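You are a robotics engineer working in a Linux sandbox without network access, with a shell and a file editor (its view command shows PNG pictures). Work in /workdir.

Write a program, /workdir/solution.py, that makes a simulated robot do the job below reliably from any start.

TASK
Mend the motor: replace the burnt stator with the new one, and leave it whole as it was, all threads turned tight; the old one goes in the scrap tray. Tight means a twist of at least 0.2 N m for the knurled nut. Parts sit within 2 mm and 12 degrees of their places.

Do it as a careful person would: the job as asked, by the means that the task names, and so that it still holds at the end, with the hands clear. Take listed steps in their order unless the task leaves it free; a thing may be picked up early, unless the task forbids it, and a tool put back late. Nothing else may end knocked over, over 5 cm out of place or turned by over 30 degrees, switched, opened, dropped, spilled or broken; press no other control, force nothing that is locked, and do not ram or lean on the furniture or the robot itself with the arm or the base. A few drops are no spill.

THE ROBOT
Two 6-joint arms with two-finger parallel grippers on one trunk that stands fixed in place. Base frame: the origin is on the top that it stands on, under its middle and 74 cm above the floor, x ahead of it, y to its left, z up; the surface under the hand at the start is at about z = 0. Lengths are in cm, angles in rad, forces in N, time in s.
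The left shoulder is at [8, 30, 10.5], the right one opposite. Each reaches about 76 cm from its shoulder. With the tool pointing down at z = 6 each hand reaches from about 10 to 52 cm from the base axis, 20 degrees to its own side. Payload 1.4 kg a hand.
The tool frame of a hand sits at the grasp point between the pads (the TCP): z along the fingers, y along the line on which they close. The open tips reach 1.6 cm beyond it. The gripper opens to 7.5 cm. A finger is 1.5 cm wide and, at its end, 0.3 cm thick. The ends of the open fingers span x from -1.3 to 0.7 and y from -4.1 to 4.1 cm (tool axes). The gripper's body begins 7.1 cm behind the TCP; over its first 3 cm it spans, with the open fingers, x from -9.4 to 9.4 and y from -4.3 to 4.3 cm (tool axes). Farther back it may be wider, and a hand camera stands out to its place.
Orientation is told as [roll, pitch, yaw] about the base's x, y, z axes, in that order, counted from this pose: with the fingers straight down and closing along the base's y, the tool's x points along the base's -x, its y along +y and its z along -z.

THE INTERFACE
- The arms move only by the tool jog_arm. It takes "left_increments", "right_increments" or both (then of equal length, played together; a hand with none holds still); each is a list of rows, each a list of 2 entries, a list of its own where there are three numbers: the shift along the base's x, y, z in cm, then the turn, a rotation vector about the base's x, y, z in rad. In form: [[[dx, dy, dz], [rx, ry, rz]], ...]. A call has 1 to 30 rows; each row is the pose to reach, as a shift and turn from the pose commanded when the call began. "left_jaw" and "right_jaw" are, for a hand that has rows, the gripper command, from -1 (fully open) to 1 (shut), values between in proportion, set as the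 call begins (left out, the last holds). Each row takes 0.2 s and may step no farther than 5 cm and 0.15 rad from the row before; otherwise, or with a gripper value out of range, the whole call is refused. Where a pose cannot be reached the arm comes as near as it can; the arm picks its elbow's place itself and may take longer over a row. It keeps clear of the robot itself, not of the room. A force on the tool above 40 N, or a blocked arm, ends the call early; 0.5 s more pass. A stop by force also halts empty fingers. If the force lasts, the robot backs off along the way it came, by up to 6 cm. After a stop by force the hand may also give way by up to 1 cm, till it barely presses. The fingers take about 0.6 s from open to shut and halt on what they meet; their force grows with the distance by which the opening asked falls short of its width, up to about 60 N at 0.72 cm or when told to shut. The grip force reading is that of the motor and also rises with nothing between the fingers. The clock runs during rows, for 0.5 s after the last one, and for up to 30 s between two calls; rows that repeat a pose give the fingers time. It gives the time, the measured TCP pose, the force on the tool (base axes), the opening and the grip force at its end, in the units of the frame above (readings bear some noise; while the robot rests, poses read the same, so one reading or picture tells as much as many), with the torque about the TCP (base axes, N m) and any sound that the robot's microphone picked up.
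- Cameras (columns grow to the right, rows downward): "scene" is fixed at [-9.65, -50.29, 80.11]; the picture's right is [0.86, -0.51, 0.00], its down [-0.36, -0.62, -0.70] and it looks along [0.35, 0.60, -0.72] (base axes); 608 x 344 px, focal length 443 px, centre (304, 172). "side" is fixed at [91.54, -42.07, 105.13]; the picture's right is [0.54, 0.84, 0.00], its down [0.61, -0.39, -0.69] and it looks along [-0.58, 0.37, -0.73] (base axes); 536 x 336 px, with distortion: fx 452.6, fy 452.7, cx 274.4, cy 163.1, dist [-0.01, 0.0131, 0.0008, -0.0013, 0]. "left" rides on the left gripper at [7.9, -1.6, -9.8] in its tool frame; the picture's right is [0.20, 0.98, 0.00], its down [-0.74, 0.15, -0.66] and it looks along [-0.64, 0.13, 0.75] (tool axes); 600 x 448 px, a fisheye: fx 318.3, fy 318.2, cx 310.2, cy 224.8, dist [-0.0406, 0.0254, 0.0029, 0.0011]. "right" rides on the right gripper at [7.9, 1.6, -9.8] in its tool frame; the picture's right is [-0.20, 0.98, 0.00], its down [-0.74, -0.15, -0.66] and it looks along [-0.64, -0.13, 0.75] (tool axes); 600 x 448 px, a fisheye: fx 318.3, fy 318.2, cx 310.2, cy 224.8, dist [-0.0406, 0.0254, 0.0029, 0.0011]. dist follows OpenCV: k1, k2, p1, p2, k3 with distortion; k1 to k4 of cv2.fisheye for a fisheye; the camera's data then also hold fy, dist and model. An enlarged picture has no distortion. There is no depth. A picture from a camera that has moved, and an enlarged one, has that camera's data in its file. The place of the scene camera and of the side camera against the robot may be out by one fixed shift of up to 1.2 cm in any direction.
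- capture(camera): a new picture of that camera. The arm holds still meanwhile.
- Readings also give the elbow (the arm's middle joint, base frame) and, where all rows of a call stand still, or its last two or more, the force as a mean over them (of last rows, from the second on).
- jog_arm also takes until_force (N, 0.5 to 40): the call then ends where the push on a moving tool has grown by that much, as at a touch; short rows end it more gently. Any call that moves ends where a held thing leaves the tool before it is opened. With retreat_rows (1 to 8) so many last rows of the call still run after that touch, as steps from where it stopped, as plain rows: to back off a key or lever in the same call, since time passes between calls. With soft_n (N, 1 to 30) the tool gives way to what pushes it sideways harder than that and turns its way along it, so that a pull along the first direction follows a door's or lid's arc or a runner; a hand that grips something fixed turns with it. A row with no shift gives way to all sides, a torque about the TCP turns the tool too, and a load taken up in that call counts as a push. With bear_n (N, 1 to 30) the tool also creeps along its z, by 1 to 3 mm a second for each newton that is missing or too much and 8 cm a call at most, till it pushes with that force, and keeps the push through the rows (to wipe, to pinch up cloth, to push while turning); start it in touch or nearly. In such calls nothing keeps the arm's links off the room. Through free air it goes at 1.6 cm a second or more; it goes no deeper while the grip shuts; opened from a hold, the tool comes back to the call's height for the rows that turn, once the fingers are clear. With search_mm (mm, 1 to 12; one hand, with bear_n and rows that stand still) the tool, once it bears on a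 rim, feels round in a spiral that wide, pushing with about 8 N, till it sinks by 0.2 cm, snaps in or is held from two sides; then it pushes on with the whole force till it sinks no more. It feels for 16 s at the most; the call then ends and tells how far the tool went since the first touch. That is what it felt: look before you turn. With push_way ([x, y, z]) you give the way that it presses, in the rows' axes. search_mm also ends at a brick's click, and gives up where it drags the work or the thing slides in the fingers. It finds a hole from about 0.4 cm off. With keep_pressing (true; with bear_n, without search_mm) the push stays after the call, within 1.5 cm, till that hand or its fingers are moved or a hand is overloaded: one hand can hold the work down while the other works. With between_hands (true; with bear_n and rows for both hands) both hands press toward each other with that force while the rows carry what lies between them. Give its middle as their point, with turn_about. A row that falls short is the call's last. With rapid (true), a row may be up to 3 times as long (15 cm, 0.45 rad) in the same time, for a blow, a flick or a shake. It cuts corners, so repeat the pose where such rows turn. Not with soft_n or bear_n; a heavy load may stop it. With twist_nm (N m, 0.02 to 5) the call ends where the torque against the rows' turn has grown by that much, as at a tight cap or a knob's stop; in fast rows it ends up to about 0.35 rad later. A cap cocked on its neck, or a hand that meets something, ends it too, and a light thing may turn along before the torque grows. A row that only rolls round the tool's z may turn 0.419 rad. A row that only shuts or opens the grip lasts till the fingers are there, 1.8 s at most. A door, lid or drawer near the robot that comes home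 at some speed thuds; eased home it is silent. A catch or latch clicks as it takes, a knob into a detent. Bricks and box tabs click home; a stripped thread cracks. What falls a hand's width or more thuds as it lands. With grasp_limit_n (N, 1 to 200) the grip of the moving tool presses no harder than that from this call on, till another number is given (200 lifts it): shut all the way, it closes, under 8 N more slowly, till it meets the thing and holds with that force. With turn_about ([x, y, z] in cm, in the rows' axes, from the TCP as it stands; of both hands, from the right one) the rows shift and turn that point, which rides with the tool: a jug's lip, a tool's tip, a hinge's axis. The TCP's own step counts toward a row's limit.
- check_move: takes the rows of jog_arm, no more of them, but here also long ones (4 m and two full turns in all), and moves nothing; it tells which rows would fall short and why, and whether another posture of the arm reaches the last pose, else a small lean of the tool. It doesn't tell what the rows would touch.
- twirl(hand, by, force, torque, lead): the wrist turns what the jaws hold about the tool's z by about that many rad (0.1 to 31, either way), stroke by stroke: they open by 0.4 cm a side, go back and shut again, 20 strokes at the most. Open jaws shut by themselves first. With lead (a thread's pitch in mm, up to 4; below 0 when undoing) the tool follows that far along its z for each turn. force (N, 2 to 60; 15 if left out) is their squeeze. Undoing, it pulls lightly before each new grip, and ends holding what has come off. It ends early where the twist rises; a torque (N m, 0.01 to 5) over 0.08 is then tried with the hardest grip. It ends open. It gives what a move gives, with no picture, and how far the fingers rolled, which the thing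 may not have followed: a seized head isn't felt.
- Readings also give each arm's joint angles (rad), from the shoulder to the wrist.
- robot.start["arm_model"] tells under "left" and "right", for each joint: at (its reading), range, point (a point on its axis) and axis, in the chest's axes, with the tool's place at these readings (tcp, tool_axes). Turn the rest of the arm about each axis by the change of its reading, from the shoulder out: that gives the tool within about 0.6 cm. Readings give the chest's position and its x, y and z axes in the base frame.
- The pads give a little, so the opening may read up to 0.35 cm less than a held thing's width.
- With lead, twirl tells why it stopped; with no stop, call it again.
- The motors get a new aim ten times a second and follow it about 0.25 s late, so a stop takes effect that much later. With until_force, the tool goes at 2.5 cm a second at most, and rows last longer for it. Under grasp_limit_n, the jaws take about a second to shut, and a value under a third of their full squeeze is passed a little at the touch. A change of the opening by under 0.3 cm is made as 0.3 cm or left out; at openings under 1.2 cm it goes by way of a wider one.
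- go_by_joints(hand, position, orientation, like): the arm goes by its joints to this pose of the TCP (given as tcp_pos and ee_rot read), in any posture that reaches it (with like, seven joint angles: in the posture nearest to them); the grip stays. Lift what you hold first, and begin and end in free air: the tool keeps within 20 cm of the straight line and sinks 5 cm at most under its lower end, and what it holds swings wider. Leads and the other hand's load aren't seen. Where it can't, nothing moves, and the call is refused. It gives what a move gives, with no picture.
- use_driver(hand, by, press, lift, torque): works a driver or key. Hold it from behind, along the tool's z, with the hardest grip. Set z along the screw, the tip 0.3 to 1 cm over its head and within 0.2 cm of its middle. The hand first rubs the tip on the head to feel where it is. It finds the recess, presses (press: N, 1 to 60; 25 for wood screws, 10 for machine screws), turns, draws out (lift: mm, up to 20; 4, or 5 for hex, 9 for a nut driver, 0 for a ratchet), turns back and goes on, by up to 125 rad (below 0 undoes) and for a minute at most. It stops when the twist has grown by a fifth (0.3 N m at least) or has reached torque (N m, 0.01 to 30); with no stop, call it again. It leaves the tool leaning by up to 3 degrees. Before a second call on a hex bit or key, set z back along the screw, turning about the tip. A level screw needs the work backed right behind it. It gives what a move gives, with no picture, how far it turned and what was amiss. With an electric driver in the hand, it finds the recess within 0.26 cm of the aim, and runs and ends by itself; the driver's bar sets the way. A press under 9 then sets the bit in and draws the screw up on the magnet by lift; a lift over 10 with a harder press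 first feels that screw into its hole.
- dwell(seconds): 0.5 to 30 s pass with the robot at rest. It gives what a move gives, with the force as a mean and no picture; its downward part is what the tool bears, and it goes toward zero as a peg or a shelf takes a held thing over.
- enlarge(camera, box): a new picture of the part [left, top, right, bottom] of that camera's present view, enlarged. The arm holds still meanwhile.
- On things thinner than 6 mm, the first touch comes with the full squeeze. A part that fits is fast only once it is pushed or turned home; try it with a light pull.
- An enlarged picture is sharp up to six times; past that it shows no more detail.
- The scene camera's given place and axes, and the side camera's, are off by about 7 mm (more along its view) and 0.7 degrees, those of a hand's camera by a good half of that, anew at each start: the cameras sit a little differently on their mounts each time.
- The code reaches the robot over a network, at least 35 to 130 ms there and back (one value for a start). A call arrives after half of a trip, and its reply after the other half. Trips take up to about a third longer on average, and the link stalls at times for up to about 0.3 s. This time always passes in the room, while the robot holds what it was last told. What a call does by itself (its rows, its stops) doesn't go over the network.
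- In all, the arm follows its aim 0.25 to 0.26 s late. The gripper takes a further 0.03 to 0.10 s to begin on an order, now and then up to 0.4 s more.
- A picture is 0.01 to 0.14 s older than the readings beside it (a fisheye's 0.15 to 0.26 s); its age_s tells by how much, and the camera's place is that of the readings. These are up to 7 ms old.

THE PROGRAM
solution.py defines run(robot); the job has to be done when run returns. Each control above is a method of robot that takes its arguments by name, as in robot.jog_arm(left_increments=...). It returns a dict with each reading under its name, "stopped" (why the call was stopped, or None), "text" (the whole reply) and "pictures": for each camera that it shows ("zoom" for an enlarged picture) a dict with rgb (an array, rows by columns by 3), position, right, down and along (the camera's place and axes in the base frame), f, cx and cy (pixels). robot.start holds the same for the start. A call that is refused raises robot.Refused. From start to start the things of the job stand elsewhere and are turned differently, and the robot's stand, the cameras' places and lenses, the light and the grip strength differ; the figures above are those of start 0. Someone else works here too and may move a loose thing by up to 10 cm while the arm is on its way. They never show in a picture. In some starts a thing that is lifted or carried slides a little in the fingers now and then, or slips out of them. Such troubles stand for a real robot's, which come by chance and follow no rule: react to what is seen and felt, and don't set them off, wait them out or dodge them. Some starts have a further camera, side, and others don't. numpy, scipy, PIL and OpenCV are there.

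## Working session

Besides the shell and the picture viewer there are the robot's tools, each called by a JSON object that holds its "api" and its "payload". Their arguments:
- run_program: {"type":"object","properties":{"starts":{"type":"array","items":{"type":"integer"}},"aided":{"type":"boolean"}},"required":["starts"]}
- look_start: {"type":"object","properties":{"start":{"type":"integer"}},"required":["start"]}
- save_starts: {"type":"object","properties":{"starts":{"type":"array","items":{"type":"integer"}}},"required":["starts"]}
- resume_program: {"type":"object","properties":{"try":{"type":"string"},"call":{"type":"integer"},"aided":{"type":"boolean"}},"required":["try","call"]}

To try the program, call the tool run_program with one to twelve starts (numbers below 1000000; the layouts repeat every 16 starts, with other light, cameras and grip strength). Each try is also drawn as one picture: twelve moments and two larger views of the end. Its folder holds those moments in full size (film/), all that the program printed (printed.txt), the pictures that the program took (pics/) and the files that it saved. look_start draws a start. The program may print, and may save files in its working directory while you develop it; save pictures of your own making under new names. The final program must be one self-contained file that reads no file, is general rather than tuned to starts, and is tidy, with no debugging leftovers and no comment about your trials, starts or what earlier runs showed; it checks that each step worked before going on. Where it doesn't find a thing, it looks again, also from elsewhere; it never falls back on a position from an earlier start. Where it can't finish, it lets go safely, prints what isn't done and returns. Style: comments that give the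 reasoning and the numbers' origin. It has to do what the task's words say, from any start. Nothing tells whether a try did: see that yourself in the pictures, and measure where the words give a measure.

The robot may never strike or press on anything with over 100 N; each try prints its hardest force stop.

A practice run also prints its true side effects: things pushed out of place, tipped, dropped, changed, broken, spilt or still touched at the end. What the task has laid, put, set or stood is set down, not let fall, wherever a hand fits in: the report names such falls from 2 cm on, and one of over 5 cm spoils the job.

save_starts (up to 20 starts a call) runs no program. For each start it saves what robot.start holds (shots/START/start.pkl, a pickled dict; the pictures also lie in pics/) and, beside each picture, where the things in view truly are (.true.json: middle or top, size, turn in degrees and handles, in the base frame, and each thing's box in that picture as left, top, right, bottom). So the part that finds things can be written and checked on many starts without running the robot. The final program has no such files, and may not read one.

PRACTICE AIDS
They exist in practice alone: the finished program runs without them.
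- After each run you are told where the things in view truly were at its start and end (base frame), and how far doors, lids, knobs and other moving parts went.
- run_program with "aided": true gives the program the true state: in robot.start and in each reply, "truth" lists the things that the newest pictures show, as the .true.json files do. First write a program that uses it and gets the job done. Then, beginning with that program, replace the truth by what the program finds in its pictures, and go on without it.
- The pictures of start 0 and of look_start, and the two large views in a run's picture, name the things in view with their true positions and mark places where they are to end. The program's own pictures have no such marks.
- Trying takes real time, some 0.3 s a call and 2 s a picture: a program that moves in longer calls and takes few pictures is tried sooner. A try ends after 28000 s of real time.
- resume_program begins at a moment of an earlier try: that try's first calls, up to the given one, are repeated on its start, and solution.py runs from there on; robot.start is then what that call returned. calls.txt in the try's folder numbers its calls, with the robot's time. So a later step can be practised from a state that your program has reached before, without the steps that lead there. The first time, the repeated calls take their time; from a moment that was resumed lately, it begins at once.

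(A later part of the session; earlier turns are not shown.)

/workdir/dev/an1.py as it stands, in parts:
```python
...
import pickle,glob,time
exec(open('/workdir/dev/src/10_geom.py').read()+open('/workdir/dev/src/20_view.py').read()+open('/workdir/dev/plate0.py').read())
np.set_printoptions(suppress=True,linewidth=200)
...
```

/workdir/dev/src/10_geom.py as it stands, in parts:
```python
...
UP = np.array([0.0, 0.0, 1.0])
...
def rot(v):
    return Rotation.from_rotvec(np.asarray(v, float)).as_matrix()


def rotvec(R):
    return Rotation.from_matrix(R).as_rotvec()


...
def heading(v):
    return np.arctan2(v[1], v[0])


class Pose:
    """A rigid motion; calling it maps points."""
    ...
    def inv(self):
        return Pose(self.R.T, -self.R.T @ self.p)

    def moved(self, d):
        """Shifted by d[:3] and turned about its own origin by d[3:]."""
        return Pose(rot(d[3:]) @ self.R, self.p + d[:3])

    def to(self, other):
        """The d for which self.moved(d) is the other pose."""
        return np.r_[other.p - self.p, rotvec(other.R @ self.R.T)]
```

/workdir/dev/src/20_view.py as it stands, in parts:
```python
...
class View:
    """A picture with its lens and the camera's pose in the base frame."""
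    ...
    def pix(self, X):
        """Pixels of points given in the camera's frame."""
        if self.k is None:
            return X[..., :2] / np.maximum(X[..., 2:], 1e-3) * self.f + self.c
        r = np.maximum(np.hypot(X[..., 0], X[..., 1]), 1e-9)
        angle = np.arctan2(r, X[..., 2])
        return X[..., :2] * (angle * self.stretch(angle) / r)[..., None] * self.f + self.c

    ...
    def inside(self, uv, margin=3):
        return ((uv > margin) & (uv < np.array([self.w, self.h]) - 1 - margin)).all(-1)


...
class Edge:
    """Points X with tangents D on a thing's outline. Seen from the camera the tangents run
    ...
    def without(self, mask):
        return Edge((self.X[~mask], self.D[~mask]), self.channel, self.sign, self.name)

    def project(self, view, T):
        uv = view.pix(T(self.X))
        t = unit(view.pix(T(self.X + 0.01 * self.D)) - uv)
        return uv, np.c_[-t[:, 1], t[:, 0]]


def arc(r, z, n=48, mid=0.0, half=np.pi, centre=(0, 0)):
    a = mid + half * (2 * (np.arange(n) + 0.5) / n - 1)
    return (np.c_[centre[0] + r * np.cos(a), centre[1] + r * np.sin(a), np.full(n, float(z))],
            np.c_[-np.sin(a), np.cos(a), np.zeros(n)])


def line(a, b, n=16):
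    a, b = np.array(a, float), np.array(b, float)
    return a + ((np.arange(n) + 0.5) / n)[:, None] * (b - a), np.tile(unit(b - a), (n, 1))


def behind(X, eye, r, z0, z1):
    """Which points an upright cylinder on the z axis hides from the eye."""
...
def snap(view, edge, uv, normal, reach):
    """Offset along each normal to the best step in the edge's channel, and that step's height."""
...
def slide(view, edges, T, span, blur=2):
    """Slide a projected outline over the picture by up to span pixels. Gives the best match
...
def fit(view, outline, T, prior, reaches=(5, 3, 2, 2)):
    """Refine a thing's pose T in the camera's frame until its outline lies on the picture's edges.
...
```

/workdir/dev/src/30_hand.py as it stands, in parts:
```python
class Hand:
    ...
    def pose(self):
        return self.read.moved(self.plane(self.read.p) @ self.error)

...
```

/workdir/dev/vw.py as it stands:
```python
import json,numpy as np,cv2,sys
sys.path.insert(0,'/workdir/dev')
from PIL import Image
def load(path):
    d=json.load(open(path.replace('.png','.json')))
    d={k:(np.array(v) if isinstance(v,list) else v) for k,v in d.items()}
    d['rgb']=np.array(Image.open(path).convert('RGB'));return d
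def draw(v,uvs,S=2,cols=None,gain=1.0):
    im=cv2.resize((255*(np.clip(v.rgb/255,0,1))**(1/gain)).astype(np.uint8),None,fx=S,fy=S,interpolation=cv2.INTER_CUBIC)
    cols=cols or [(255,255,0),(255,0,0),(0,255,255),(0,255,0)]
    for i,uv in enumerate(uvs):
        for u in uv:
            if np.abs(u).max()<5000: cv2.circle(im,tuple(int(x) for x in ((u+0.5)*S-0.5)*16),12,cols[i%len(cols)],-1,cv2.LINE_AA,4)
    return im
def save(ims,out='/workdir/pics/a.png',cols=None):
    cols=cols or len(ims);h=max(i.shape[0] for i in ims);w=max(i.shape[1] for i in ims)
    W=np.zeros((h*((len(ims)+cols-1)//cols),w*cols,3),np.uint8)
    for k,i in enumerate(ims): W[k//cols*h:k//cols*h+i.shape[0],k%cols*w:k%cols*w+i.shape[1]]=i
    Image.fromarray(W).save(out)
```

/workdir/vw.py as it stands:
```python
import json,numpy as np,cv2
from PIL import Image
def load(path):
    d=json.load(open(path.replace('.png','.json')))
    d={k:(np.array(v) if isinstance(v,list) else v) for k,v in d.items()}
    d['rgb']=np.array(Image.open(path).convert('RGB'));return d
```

View /workdir/pics/a.png

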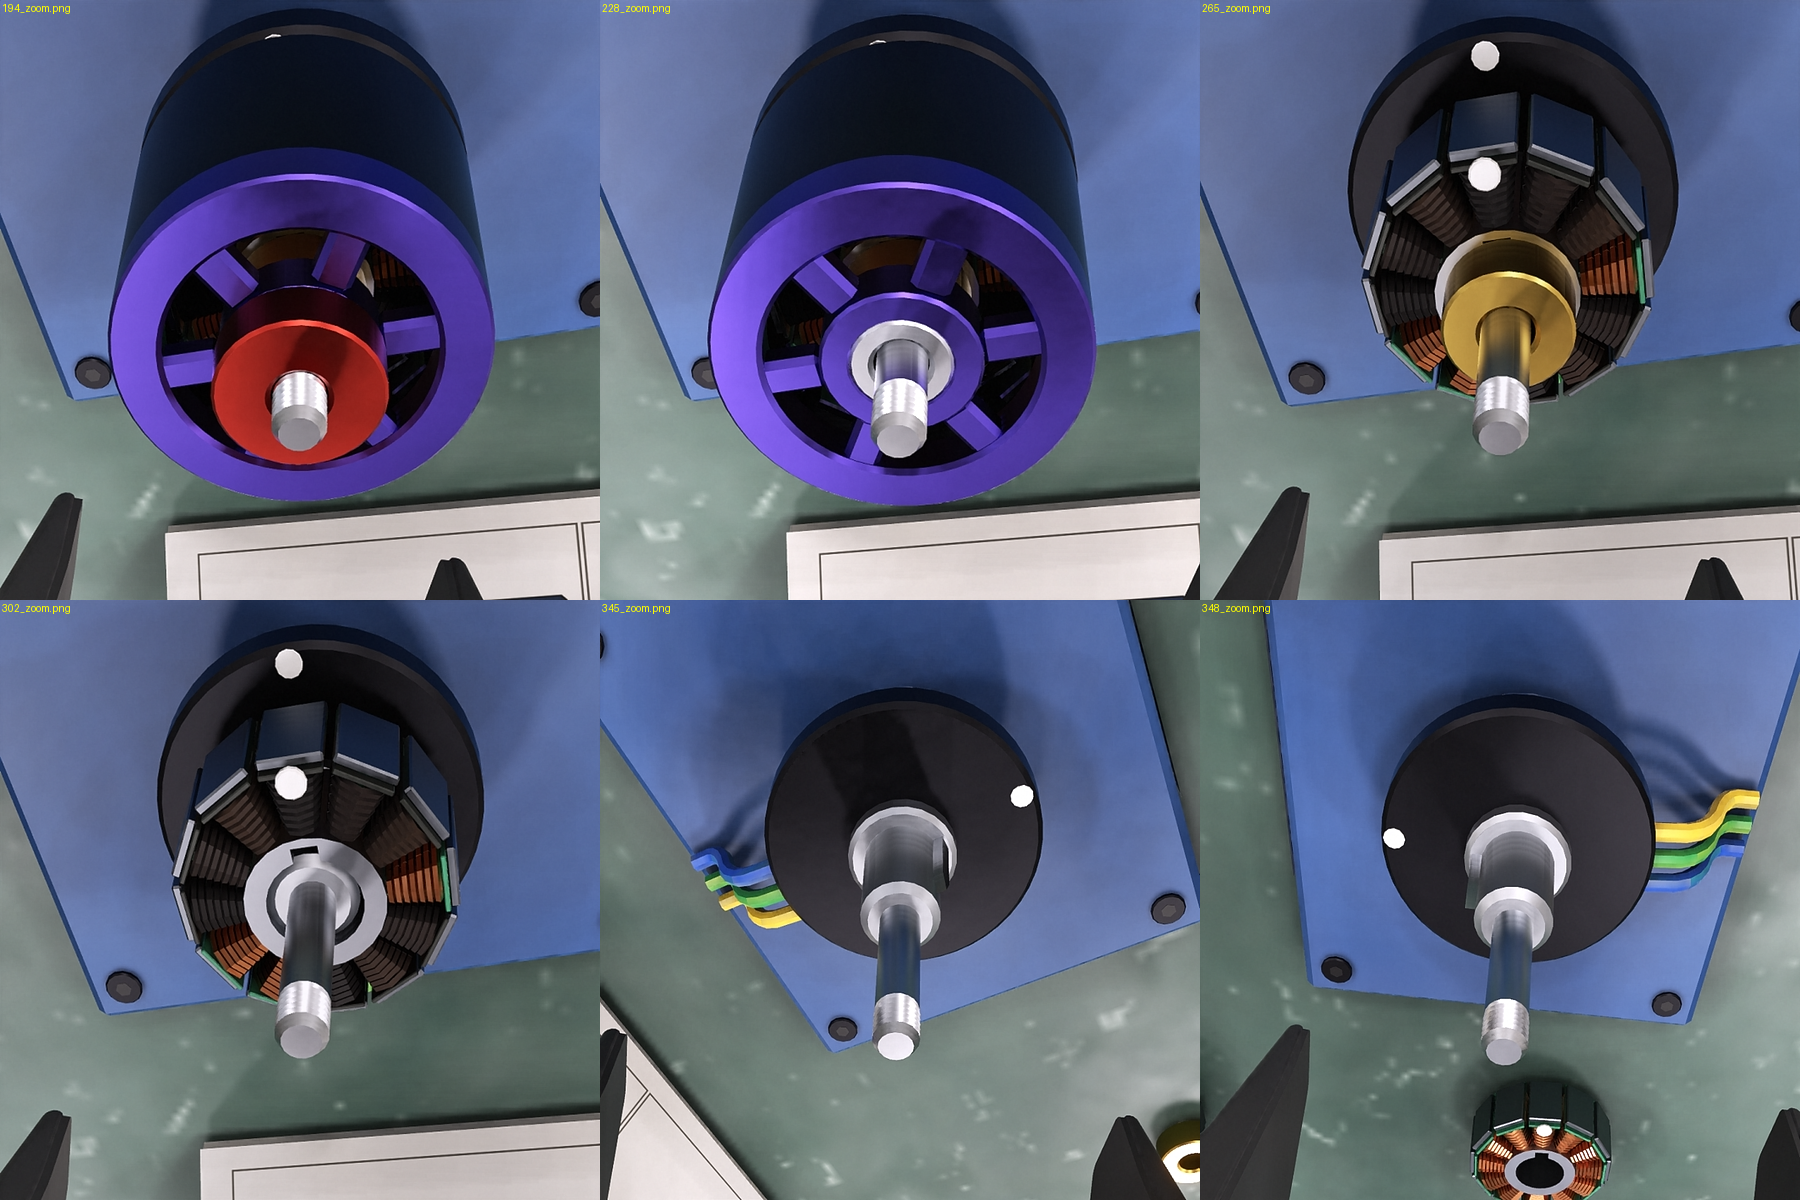

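```bash
cd /workdir && cat > dev/ba4.py <<'EOF'
from vw import *
import pickle,glob,time
exec(open('/workdir/dev/src/10_geom.py').read()+open('/workdir/dev/src/20_view.py').read()+open('/workdir/dev/plate0.py').read())
np.set_printoptions(suppress=True,linewidth=200,precision=3)
P='/workdir/runs/008_start2/pics/'
D,mR,mp=pickle.load(open('/workdir/runs/008_start2/data.pkl','rb'));mount=Pose(mR,mp)
nums=[175,190,194,201,209,224,228,234,247,261,265,273,283,298,302,311,324,338,342,345,348]
M=Pose(rot([0,0,0]),[36,18,0])
S={}
for (tag,R,p,o),n in zip(D,nums):
    v=View(load(P+f'{n}_zoom.png'));v.hand=Pose(R,p);v.pose=v.hand@mount.inv;S[tag if tag!='bare' else f'bare{n}']=v
def circles(name,g):
    if name in('collar','spacer','nut'):
        R,H,c,ri,ci=g['R'],g['H'],g['c'],g['ri'],g['ci']
        L=[(R-c,H,0,1.5),(R,H-c,0,1.2),(R-c,H,np.pi,1.3),(ri+ci,H,0,np.pi),(ri,H-g['cz'],0,np.pi)]
        if name!='nut':L+=[(R,g['zb'],0,1.1)]
        else: L=[L[0],L[2],L[3],L[4],(g['Rb'],g['zb'],0,1.1)]
        return L
    if name=='bell':
        return [(g['R']-g['c'],g['H'],0,1.4),(g['R'],g['H']-g['c'],0,1.1),(g['R']-g['c'],g['H'],np.pi,1.2),(g['ri'],g['H'],0,1.4),(g['ri'],g['H'],np.pi,1.2),(g['R'],g['zp'],0,1.0),(g['R'],g['zb'],0,1.0),
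          (g['rh'],g['zh'],np.pi,1.3),(g['rb'],g['zr'],0,np.pi),(g['r0'],g['z0'],0,np.pi)]
    if name=='burnt':
        return [(g['R'],g['H'],0,np.pi),(g['ri'],g['H'],np.pi,2.3)]
G=dict(collar=dict(R=1.25,H=0.9,c=0.05,ri=0.43,ci=0.1,cz=0.1,zb=0.05),spacer=dict(R=1.0,H=1.0,c=0.05,ri=0.43,ci=0.1,cz=0.1,zb=0.05),nut=dict(R=1.3,H=1.3,c=0.05,ri=0.43,ci=0.1,cz=0.1,zb=0.05,Rb=1.35),
 bell=dict(R=2.85,H=4.3,c=0.08,ri=2.15,zp=3.6,zb=0.0,rh=1.15,zh=4.3,rb=0.72,zr=4.35,r0=0.43,z0=4.25),burnt=dict(R=1.05,H=2.2,ri=0.73))
Z=dict(collar=8.3,spacer=6.5,nut=9.2,bell=4.0,burnt=4.3);TIP=dict(collar=8.5,spacer=6.7,nut=9.38,bell=5.6,burnt=4.7)
TAB=dict(nut=(23.1,13.4),collar=(21.2,21.7),bell=(24.2,31.6),spacer=(32.9,33.7),burnt=(23.9,5.1))
def edges(name,g,T,az=None):
    az=heading(T.inv.p) if az is None else az
    return [Edge(arc(r,z,int(10+24*h/np.pi*(1+r)),az+m,h)) for r,z,m,h in circles(name,g)]
ims=[]
for name in sys.argv[1:]:
    g=G[name];V=[];Ts=[];T0s=[];tags=[]
    for kind in('shaft','gripped','held','table'):
        v=S.get(kind+' '+name)
        if v is None: continue
        if kind in('shaft','gripped'): W=Pose(None,[36,18,Z[name]])
        elif kind=='table': W=Pose(None,[*TAB[name],0])
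        else: t=v.hand([0,0,1.6]);W=Pose(None,t-[0,0,TIP[name]-Z[name]])
        T0=v.pose.inv@W
        c=W(np.array([0,0,g['H']]))
        best=max((slide(v,edges(name,g,T),T,90) for T in[Pose(T0.R,T0.p*s) for s in np.arange(0.92,1.081,0.01)]),key=lambda r:r[0])
        T,q=fit(v,lambda T:edges(name,g,T),best[1],lambda T:T0.to(T)/np.array([1,1,1,.02,.02,.02]),(6,4,3))
        V.append(v);Ts.append(T);T0s.append(T0);tags.append(kind)
    free=[k for k in g if k not in('H',)]
    for reach in(6,5,4,3,3,2,2):
        obs=[]
        for i,(v,T) in enumerate(zip(V,Ts)):
            az=heading(T.inv.p)
            for j,e in enumerate(edges(name,g,T)):
                uv,n=e.project(v,T);o,s=snap(v,e,uv,n,reach);ok=v.inside(uv,5)&(s>4)
                obs.append((i,j,ok,uv+o[:,None]*n,n,az))
        def res(x,sep=False):
            gg=dict(g);gg.update({k:g[k]+x[i] for i,k in enumerate(free)});y=x[len(free):];out=[];c={};pri=[]
            for i,j,ok,q,n,az in obs:
                if i not in c:
                    T=Ts[i].moved(y[6*i:6*i+6]);c[i]=edges(name,gg,T,az),T
                    W=V[i].pose@T;w=rotvec(W.R)
                    pri+=[w[2]*100,*(w[:2]*(100 if tags[i]!='held' else 10))]
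                    if tags[i] in('shaft',): pri+=list((W.p-[36,18,Z[name]])*10)
                    if name=='nut' and tags[i]=='table': pri+=[W.p[2]*3]
                out.append(((V[i].pix(c[i][1](c[i][0][j].X))-q)*n).sum(1)[ok])
            return out if sep else np.concatenate([np.sign(o)*0.4*np.sqrt(np.log1p((o/0.4)**2)) for o in out]+[pri,x[:len(free)]*1.0])
        r=least_squares(res,np.zeros(len(free)+6*len(V)));last=res(r.x,True)
        for i,k in enumerate(free): g[k]+=r.x[i]
        Ts=[T.moved(r.x[len(free)+6*i:][:6]) for i,T in enumerate(Ts)]
    print(name,{k:round(float(v),3) for k,v in g.items()})
    for i,v in enumerate(V):
        W=v.pose@Ts[i];print('  ',tags[i],W.p,np.degrees(rotvec(W.R)),[round(float(np.median(abs(e))),1) if len(e) else None for o,e in zip(obs,last) if o[0]==i])
        if tags[i] in('shaft','held') or name=='nut': ims.append(draw(v,[e.project(v,Ts[i])[0] for e in edges(name,g,Ts[i])],1,gain=1.3))
save(ims,cols=3)
EOF
cd dev && time python3 ba4.py collar spacer nut
```

```text
Traceback (most recent call last):
  File "/workdir/dev/ba4.py", line 64, in <module>
    r=least_squares(res,np.zeros(len(free)+6*len(V)));last=res(r.x,True)
  File "/workdir/dev/ba4.py", line 62, in res
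    out.append(((V[i].pix(c[i][1](c[i][0][j].X))-q)*n).sum(1)[ok])
                 ~~~~~~~~~~~~~~~~~~~~~~~~~~~~~~~^~
ValueError: operands could not be broadcast together with shapes (31,2) (30,2) 

real	0m1.690s
user	0m1.622s
sys	0m0.238s
```

View /workdir/pics/a.png

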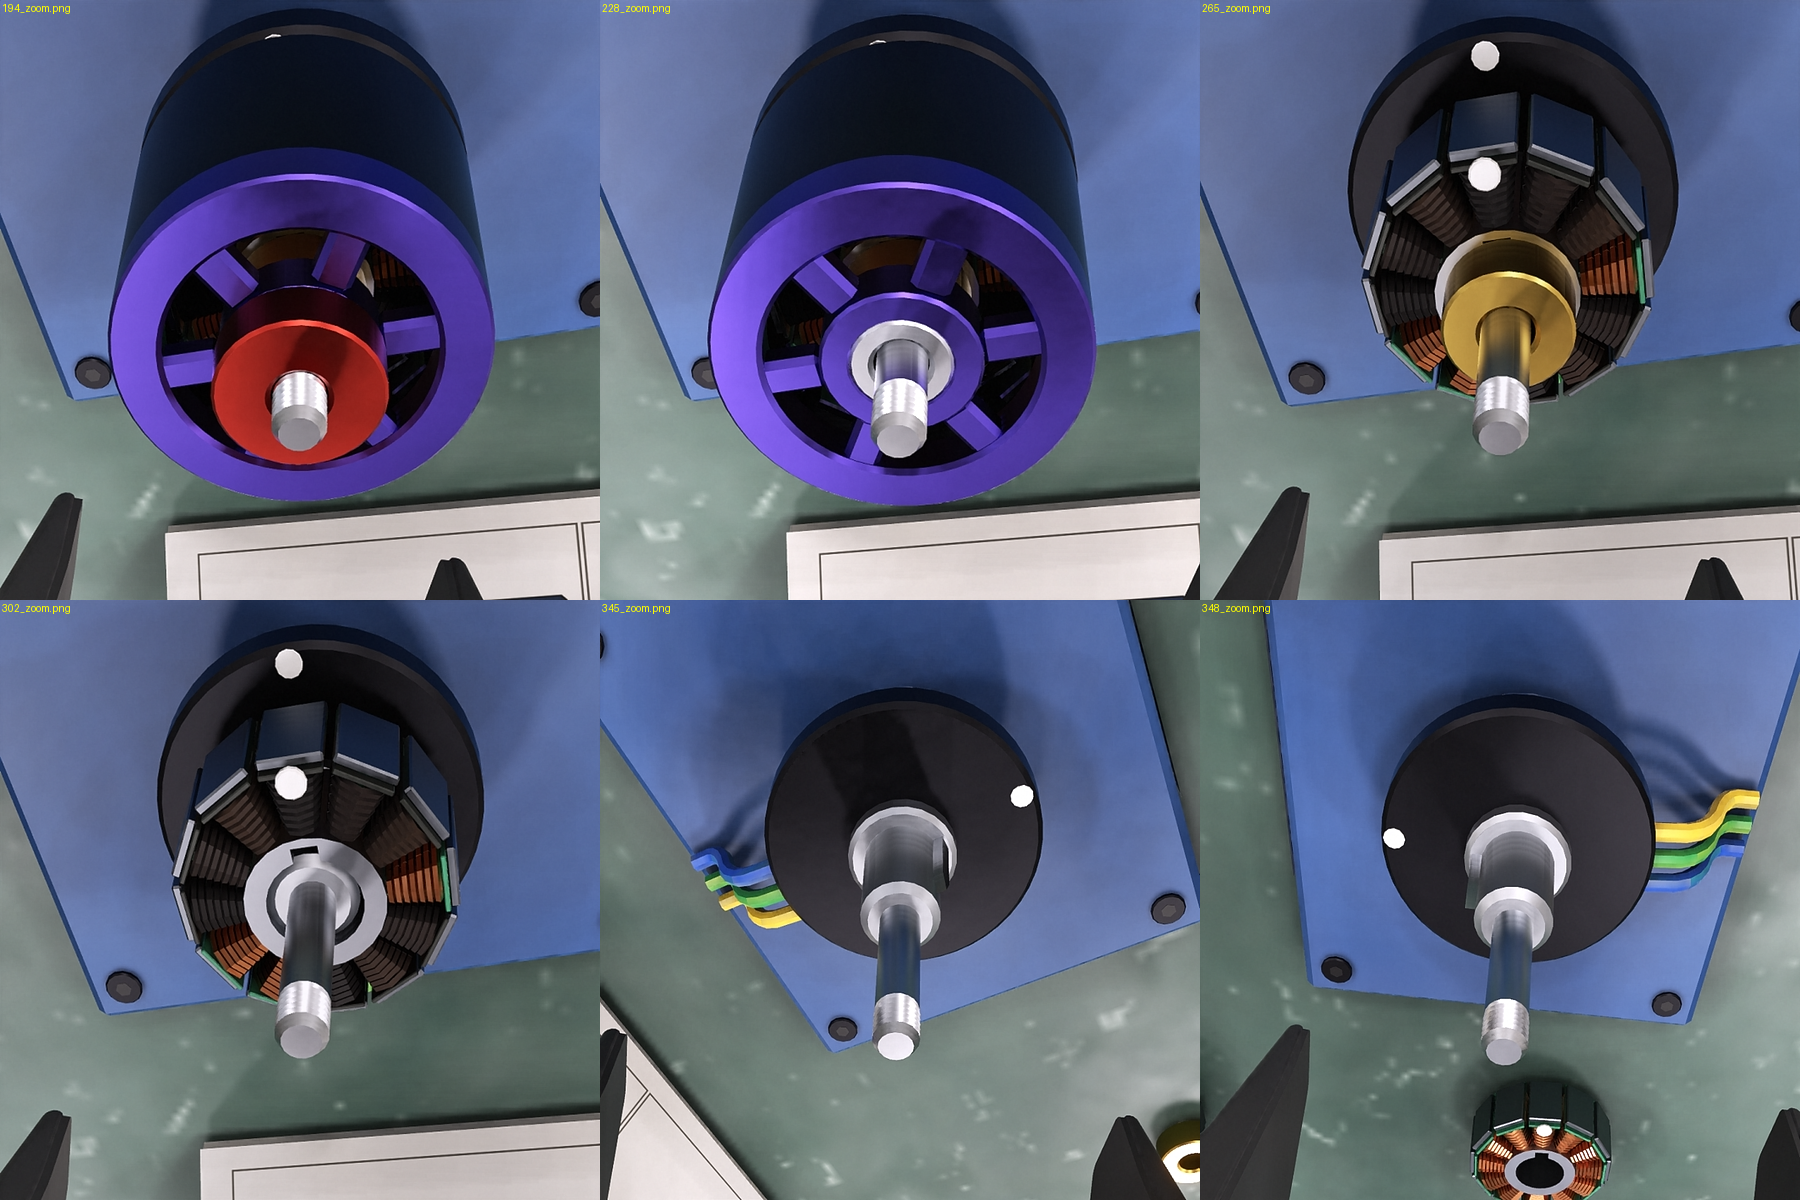

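```bash
cd /workdir/dev && sed -i 's|int(10+24\*h/np.pi\*(1+r))|int(10+40*h/np.pi)|' ba4.py && time python3 ba4.py collar spacer nut
```

```text
collar {'R': 1.305, 'H': 0.9, 'c': 0.052, 'ri': 0.427, 'ci': 0.082, 'cz': 0.083, 'zb': 0.044}
   shaft [35.938 18.034  8.247] [-0.033 -0.233  0.   ] [0.1, 0.1, 0.2, 0.2, 0.8, 0.6]
   gripped [36.041 17.872  8.274] [ 0.238 -0.194 -0.   ] [0.2, 0.1, 0.2, 0.1, 0.3, 0.2]
   held [36.039 17.989 11.145] [ 0.41   0.198 -0.   ] [0.2, 0.2, 0.2, 0.0, 0.2, 0.1]
   table [21.163 21.824  0.095] [0.211 0.187 0.   ] [0.3, 0.1, 0.3, 0.1, 0.1, 0.2]
spacer {'R': 1.057, 'H': 1.0, 'c': 0.052, 'ri': 0.428, 'ci': 0.082, 'cz': 0.083, 'zb': 0.04}
   shaft [36.025 18.039  6.511] [-0.026 -0.228  0.   ] [0.1, 0.1, 0.6, 0.1, 1.0, 0.1]
   gripped [36.06  17.972  6.508] [ 0.064 -0.076 -0.   ] [0.2, 0.1, 0.1, 0.1, 0.4, 0.2]
   held [35.743 17.819 11.293] [-0.564  0.688  0.   ] [0.3, 0.1, 0.2, 0.1, 0.1, 0.1]
   table [33.016 33.119 -0.107] [ 0.784  0.151 -0.   ] [0.1, 0.1, 0.2, 0.1, 0.1, 0.2]
nut {'R': 1.361, 'H': 1.3, 'c': 0.01, 'ri': 0.442, 'ci': 0.103, 'cz': 0.103, 'zb': 0.024, 'Rb': 1.401}
   held [36.309 18.771 11.602] [ 0.805 -0.141 -0.   ] [0.3, 0.2, 0.1, 0.1, 0.3]
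   table [23.363 13.854 -0.   ] [-0.15   0.068 -0.   ] [0.2, 0.2, 0.1, 0.1, 0.2]
real	0m13.415s
user	0m22.357s
sys	0m0.220s
```

```bash
cd /workdir/dev && sed -i "s|bell=dict(R=2.85,|bell=dict(R=2.9,|; s|burnt=dict(R=1.05,H=2.2,ri=0.73)|burnt=dict(R=1.1,H=2.2,ri=0.75)|" ba4.py && time python3 ba4.py bell burnt
```

```text
bell {'R': 2.908, 'H': 4.3, 'c': 0.052, 'ri': 2.182, 'zp': 3.544, 'zb': 0.036, 'rh': 1.199, 'zh': 4.303, 'rb': 0.75, 'zr': 4.302, 'r0': 0.425, 'z0': 4.218}
   shaft [36.02  17.981  4.018] [ 0.25  -0.043  0.   ] [0.1, 0.1, 0.4, 0.1, 0.1, 0.1, 0.1, 0.2, 0.1, 1.1]
   gripped [36.002 17.958  3.997] [ 0.167 -0.063 -0.   ] [0.1, 0.1, 0.1, 0.2, 0.1, 0.1, 0.2, 0.2, 0.2, 0.7]
   held [36.118 18.046 11.471] [ 0.302 -0.872 -0.   ] [0.1, 0.1, 0.1, 0.3, 0.1, 0.2, 0.1, 0.1, 0.1, 0.3]
   table [24.24  31.108  0.091] [ 0.59   0.157 -0.   ] [0.1, 0.1, 0.3, 0.1, 0.1, 0.1, 0.1, 0.2, 0.2, 0.2]
burnt {'R': 1.168, 'H': 2.2, 'ri': 0.801}
   shaft [36.076 18.065  4.336] [-0.01  -0.046 -0.   ] [0.2, 0.1]
   gripped [36.054 18.018  4.428] [-0.069 -0.183  0.   ] [0.1, 0.1]
   held [36.112 17.959 11.84 ] [-0.267 -0.713  0.   ] [0.1, 0.1]
   table [24.118  5.721  0.297] [-0.517  0.117  0.   ] [0.2, 0.2]
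real	0m10.180s
user	0m17.518s
sys	0m0.156s
```

View /workdir/pics/a.png

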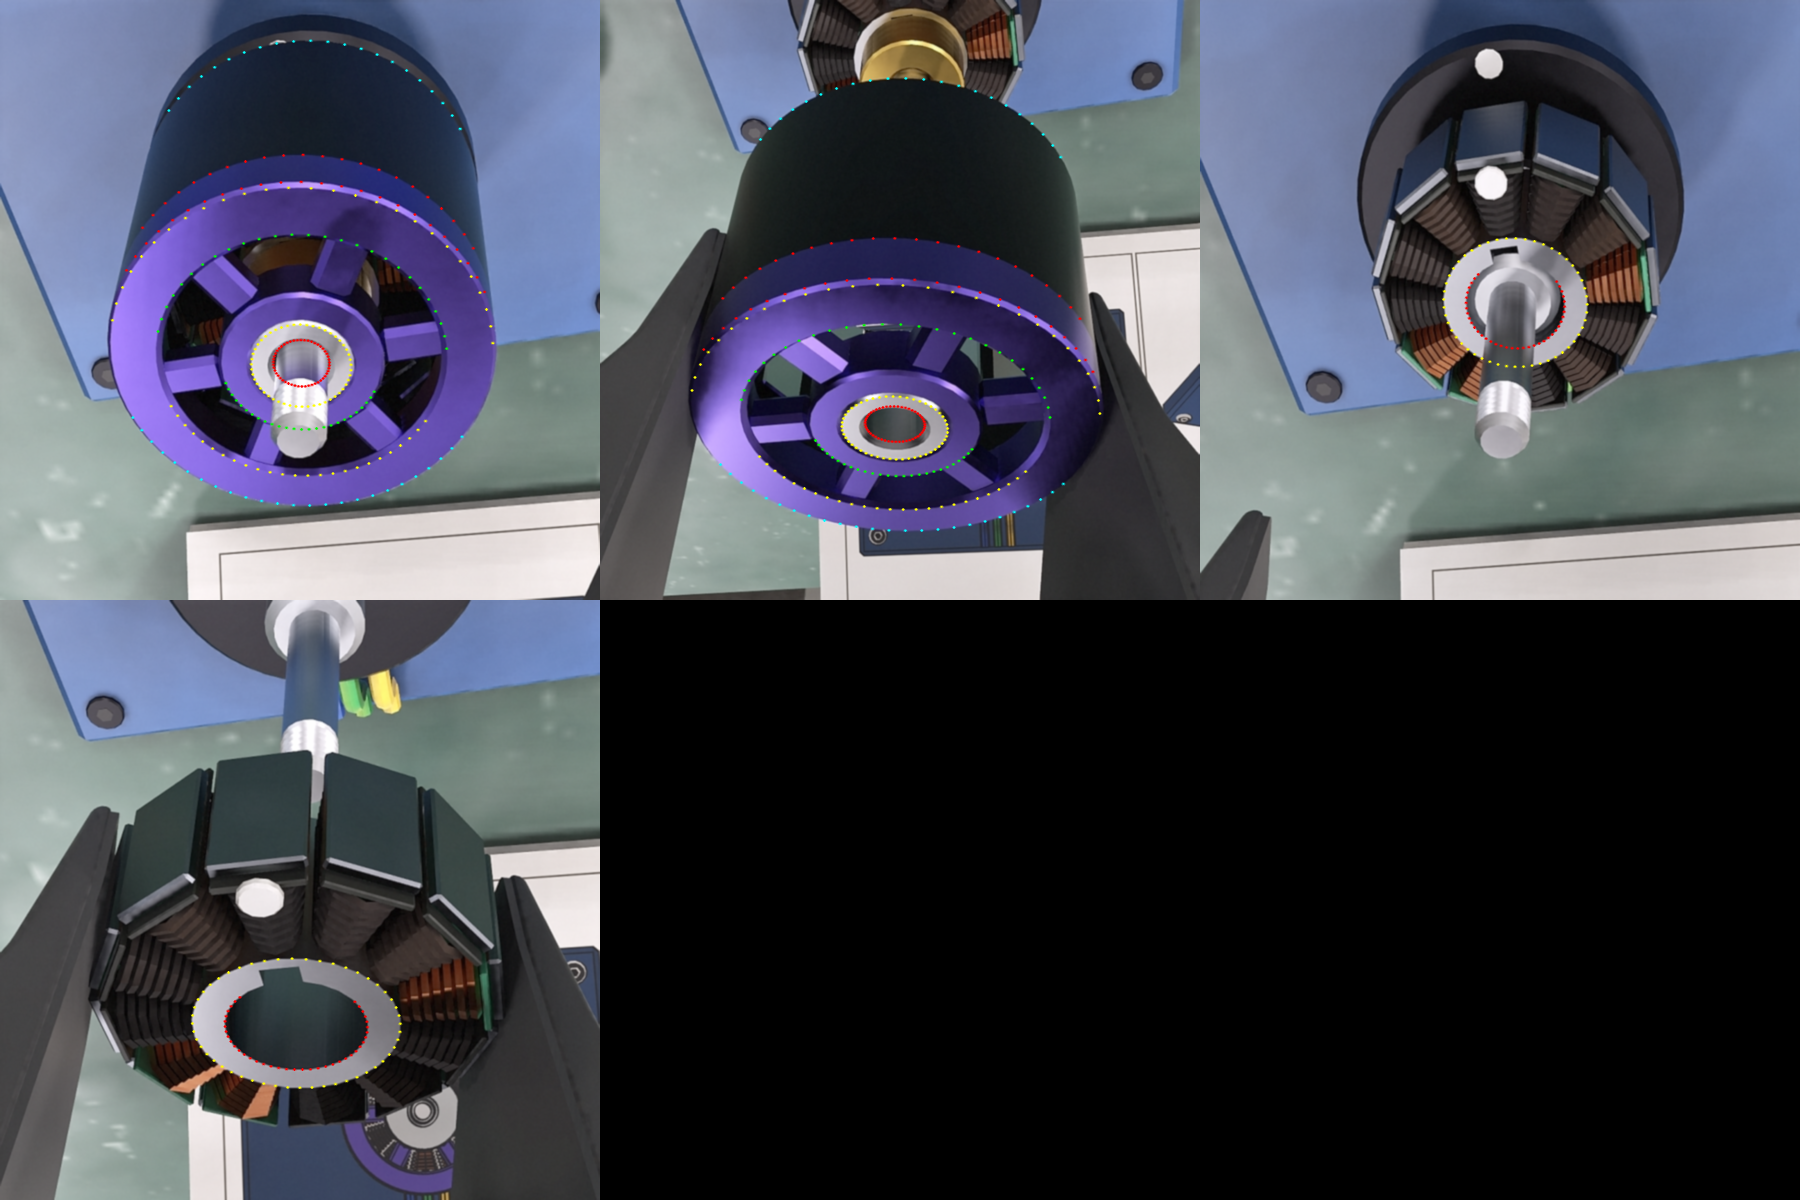

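```bash
cd /workdir/dev && cat > ba5.py <<'EOF'
exec(open('ba4.py').read().split('def circles')[0])
def plate(g,eye):
    edges=[]
    for sx in (-1, 1):
        for sy in (-1, 1):
            edges.append(Edge(arc(g['sr'], g['sz'], 12, centre=(4.6 * sx, 5.6 * sy)), "b", 1, "screws"))
    for n, half, length in (((1, 0, 0), 5.5, 6.5), ((0, 1, 0), 6.5, 5.5), ((-1, 0, 0), 5.5, 6.5), ((0, -1, 0), 6.5, 5.5)):
        n = np.array(n, float); t = np.cross(UP, n) * (length - 0.5)
        out, z = max([(half - 0.15, 1.2), (half, 1.05), (half, 0.15)], key=lambda c: (c[0] - eye @ n) / (eye[2] - c[1]))
        if z > 1: edges.append(Edge(line(n * out - t + UP * z, n * out + t + UP * z, 24), "blue", -1, "sides"))
    return [e.without(behind(e.X, eye, 3.0, 1.2, 8.4)|behind(e.X, eye, 1.5, 1.2, 10.6)) for e in edges]
def model(g,eye,zoom):
    az=heading(eye);E=plate(g,eye)
    if zoom:
        E+=[Edge(arc(g['fr'],g['fz'],20,az+s*2.0,0.6),'b',1) for s in(-1,1)]+[Edge(arc(g['fr'],g['fz'],20,az,1.0)),Edge(arc(g['f2r'],g['f2z'],20,az,1.0))]
        E+=[Edge(arc(g['hr'],g['hz'],20,az,1.5),'light',-1),Edge(arc(g['tr'],g['tz'],20,az,1.3),'light',-1),Edge(arc(g['pr'],g['pz'],20,az+np.pi,1.2)),Edge(arc(g['pr'],g['pz'],20,az,1.2)),Edge(arc(g['qr'],g['qz'],20,az,1.2)),
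        Edge(arc(g['dr'],g['dz'],16,az+np.pi,1.4,centre=(g['dx'],g['dy'])),'light',-1)]
    return E
g=dict(sr=.42,sz=1.3,fr=2.85,fz=3.8,f2r=2.9,f2z=3.3,hr=1.05,hz=4.3,tr=0.75,tz=6.2,pr=0.27,pz=10.0,qr=0.4,qz=9.8,dr=0.22,dz=3.85,dx=-2.5,dy=0)
pairs=[(341,342),(344,345),(347,348)]
Z=[S[f'bare{b}'] for a,b in pairs];Rw=[View(load(P+f'{a}_left.png')) for a,b in pairs]
Ts=[z.pose.inv@M for z in Z]
if len(sys.argv)>1: g.update(eval('dict('+sys.argv[1]+')'))
free=[k for k in g if k not in('sz',)]
for reach in eval(sys.argv[2]):
    obs=[]
    for i,T in enumerate(Ts):
        eye=T.inv.p
        for zm,v in((0,Rw[i]),(1,Z[i])):
            for j,e in enumerate(model(g,eye,zm)):
                if not len(e.X): continue
                uv,n=e.project(v,T);o,s=snap(v,e,uv,n,reach if zm else 2);ok=v.inside(uv,5)&(s>3)
                obs.append((i,zm,v,j,ok,uv+o[:,None]*n,n,eye,g))
    def res(x,sep=False):
        gg=dict(g);gg.update({k:g[k]+x[i] for i,k in enumerate(free)});y=x[len(free):];out=[];c={}
        for i,zm,v,j,ok,q,n,eye,_ in obs:
            if (i,zm) not in c: c[i,zm]=model(gg,eye,zm),Ts[i].moved(y[6*i:6*i+6])
            X=c[i,zm][0][j].X
            out.append(((v.pix(c[i,zm][1](X))-q)*n).sum(1)[ok] if len(X)==len(q) else np.zeros(ok.sum()))
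        return out if sep else np.concatenate([np.sign(o)*0.5*np.sqrt(np.log1p((o/0.5)**2)) for o in out]+[x[:len(free)]*1.0])
    r=least_squares(res,np.zeros(len(free)+6*3));last=res(r.x,True)
    for i,k in enumerate(free): g[k]+=r.x[i]
    Ts=[T.moved(r.x[len(free)+6*i:][:6]) for i,T in enumerate(Ts)]
print({k:round(float(v),3) for k,v in g.items()})
for i,T in enumerate(Ts): W=Z[i].pose@T;print(W.p,np.degrees(rotvec(W.R)),W([0,0,10]))
save([draw(v,[e.project(v,T)[0] for e in model(g,T.inv.p,1) if len(e.X)],2,gain=1.5)[150:1050,250:950] for v,T in list(zip(Z,Ts))[:2]])
EOF
python3 ba5.py "" "()"
```

```text
{'sr': 0.42, 'sz': 1.3, 'fr': 2.85, 'fz': 3.8, 'f2r': 2.9, 'f2z': 3.3, 'hr': 1.05, 'hz': 4.3, 'tr': 0.75, 'tz': 6.2, 'pr': 0.27, 'pz': 10.0, 'qr': 0.4, 'qz': 9.8, 'dr': 0.22, 'dz': 3.85, 'dx': -2.5, 'dy': 0.0}
[36. 18.  0.] [0. 0. 0.] [36. 18. 10.]
[36. 18.  0.] [0. 0. 0.] [36. 18. 10.]
[36. 18.  0.] [0. 0. 0.] [36. 18. 10.]
```

View /workdir/pics/a.png

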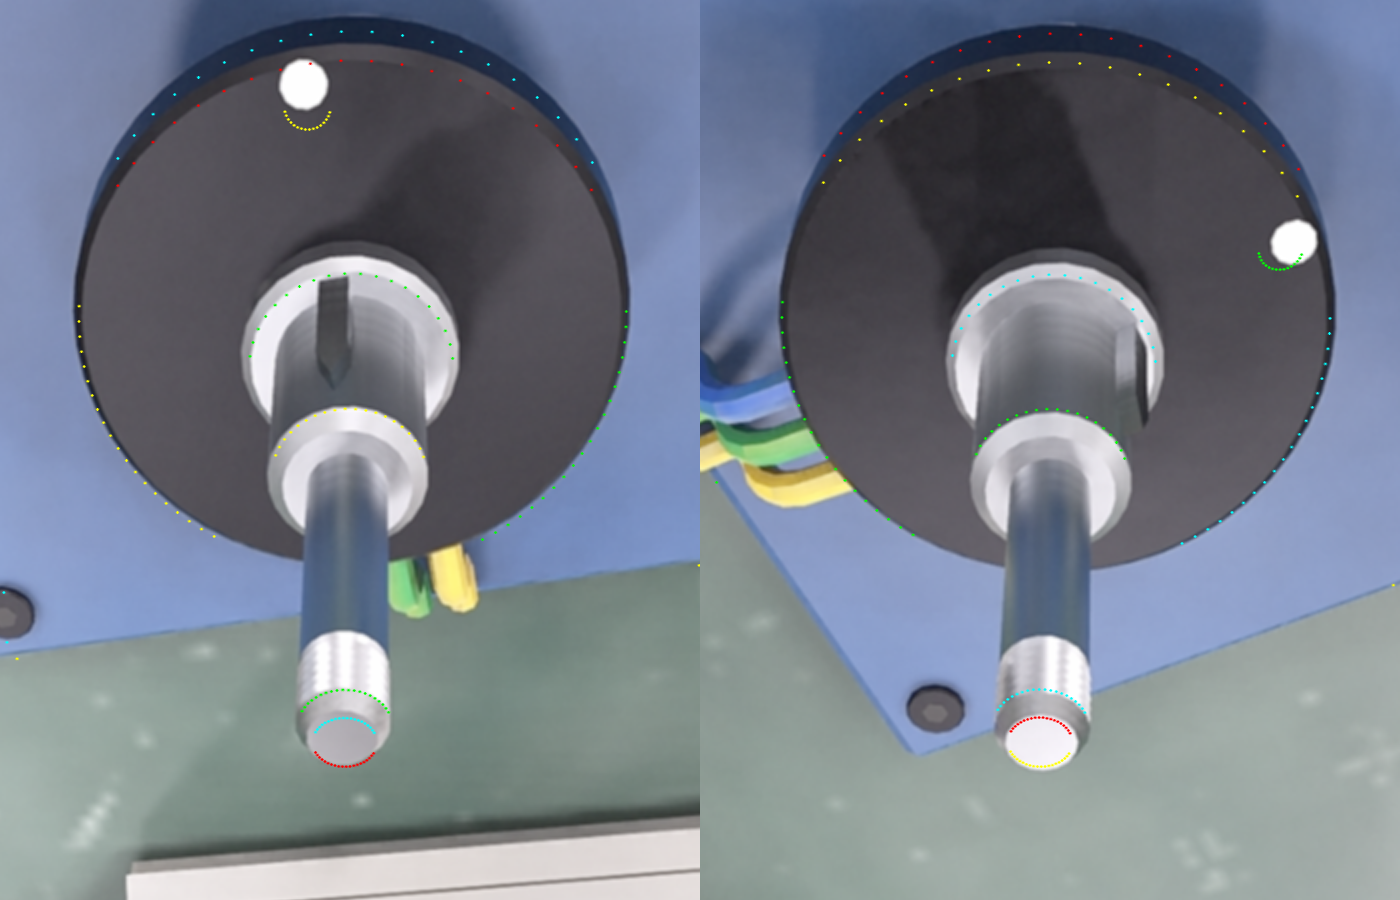

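```bash
cd /workdir/dev && python3 ba5.py "fr=2.8,f2r=2.9,f2z=3.7,hr=1.15,hz=4.2,dx=-2.65,dz=3.82" "(5,4,3,2,2)"; cat > ba6.py <<'EOF'
exec(open('ba4.py').read().split('def circles')[0])
def model(g,eye):
    E=[Edge(arc(g['R'],2.2,36),'light',-1),Edge(arc(g['ri'],2.2,30,np.pi,2.6),'light',1)]
    for k in range(12):
        R=rot([0,0,k*np.pi/6]);e=R.T@eye
        f=lambda r,z,w:line(R@[r,-w,z],R@[r,w,z],6)
        if e[0]>0.35*np.hypot(*e[:2])+2.3:
            E+=[Edge(f(g['tr'],g['tz'],0.4),'light',-1),Edge(f(g['tr'],g['bz'],0.4))]
        else: E+=[Edge(f(g['tr'],g['tz'],0.4),'light',-1)]
        if e[0]>0: E+=[Edge(f(g['ir'],g['tz'],0.4),'light',1)]
    E+=[Edge(arc(g['dr'],g['dz'],12,heading(eye)+np.pi,1.5,centre=(g['dx'],0)),'light',-1)]
    return E
g=dict(R=1.168,ri=0.8,tr=2.33,tz=2.05,bz=0.1,ir=2.25,dr=0.24,dz=2.25,dx=1.93)
if len(sys.argv)>1: g.update(eval('dict('+sys.argv[1]+')'))
V=[S[k+' burnt'] for k in('shaft','gripped','held','table')]
W=[Pose(rot([0,0,np.pi]),[36.076,18.065,4.336]),Pose(rot([0,0,np.pi]),[36.054,18.018,4.428]),Pose(rot([-.005,-.012,0])@rot([0,0,np.pi]),[36.112,17.959,11.84]),Pose(rot([0,0,np.pi-np.radians(32)]),[24.118,5.721,0.297])]
Ts=[v.pose.inv@w for v,w in zip(V,W)]
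free=list(g)
for reach in eval(sys.argv[2]):
    obs=[]
    for i,(v,T) in enumerate(zip(V,Ts)):
        eye=T.inv.p
        for j,e in enumerate(model(g,eye)):
            uv,n=e.project(v,T);o,s=snap(v,e,uv,n,reach);ok=v.inside(uv,5)&(s>3)
            obs.append((i,v,j,ok,uv+o[:,None]*n,n,eye))
    def res(x,sep=False):
        gg=dict(g);gg.update({k:g[k]+x[i] for i,k in enumerate(free)});y=x[len(free):];out=[];c={}
        for i,v,j,ok,q,n,eye in obs:
            if i not in c: c[i]=model(gg,eye),Ts[i].moved(y[6*i:6*i+6])
            out.append(((v.pix(c[i][1](c[i][0][j].X))-q)*n).sum(1)[ok])
        pri=[((V[i].pose@c[i][1]).p[2]-4.3)*100 for i in(0,1)]
        return out if sep else np.concatenate([np.sign(o)*0.5*np.sqrt(np.log1p((o/0.5)**2)) for o in out]+[pri,x[:len(free)]*1.0])
    r=least_squares(res,np.zeros(len(free)+6*4));last=res(r.x,True)
    for i,k in enumerate(free): g[k]+=r.x[i]
    Ts=[T.moved(r.x[len(free)+6*i:][:6]) for i,T in enumerate(Ts)]
print({k:round(float(v),3) for k,v in g.items()})
for i,T in enumerate(Ts): W=V[i].pose@T;print(W.p,np.degrees(Rotation.from_matrix(W.R).as_euler('xyz')))
save([draw(v,[np.vstack([e.project(v,T)[0] for e in model(g,T.inv.p)])],2,gain=1.5)[200:1200,150:1050] for v,T in list(zip(V,Ts))[2:]])
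EOF
python3 ba6.py "" "(9,7,5,4,3,2,2)"
```

```text
{'sr': 0.431, 'sz': 1.3, 'fr': 2.828, 'fz': 3.852, 'f2r': 2.902, 'f2z': 3.677, 'hr': 1.121, 'hz': 4.191, 'tr': 0.77, 'tz': 6.268, 'pr': 0.301, 'pz': 9.983, 'qr': 0.403, 'qz': 9.816, 'dr': 0.223, 'dz': 3.805, 'dx': -2.627, 'dy': 0.001}
[35.944 18.003 -0.014] [0.114 0.174 0.02 ] [35.975 17.983  9.986]
[35.986 18.008  0.008] [-0.054  0.061 -0.064] [35.997 18.017 10.008]
[36.017 18.009  0.033] [0.331 0.093 0.057] [36.033 17.951 10.033]
{'R': 1.17, 'ri': 0.802, 'tr': 2.33, 'tz': 1.904, 'bz': 0.248, 'ir': 2.202, 'dr': 0.202, 'dz': 2.348, 'dx': 1.868}
[36.122 18.064  4.294] [ -0.173   0.478 179.385]
[36.187 18.037  4.312] [ -0.83    0.549 179.793]
[36.151 17.957 11.814] [  0.136   0.874 179.145]
[24.148  5.691  0.265] [  0.638   0.479 148.853]
```

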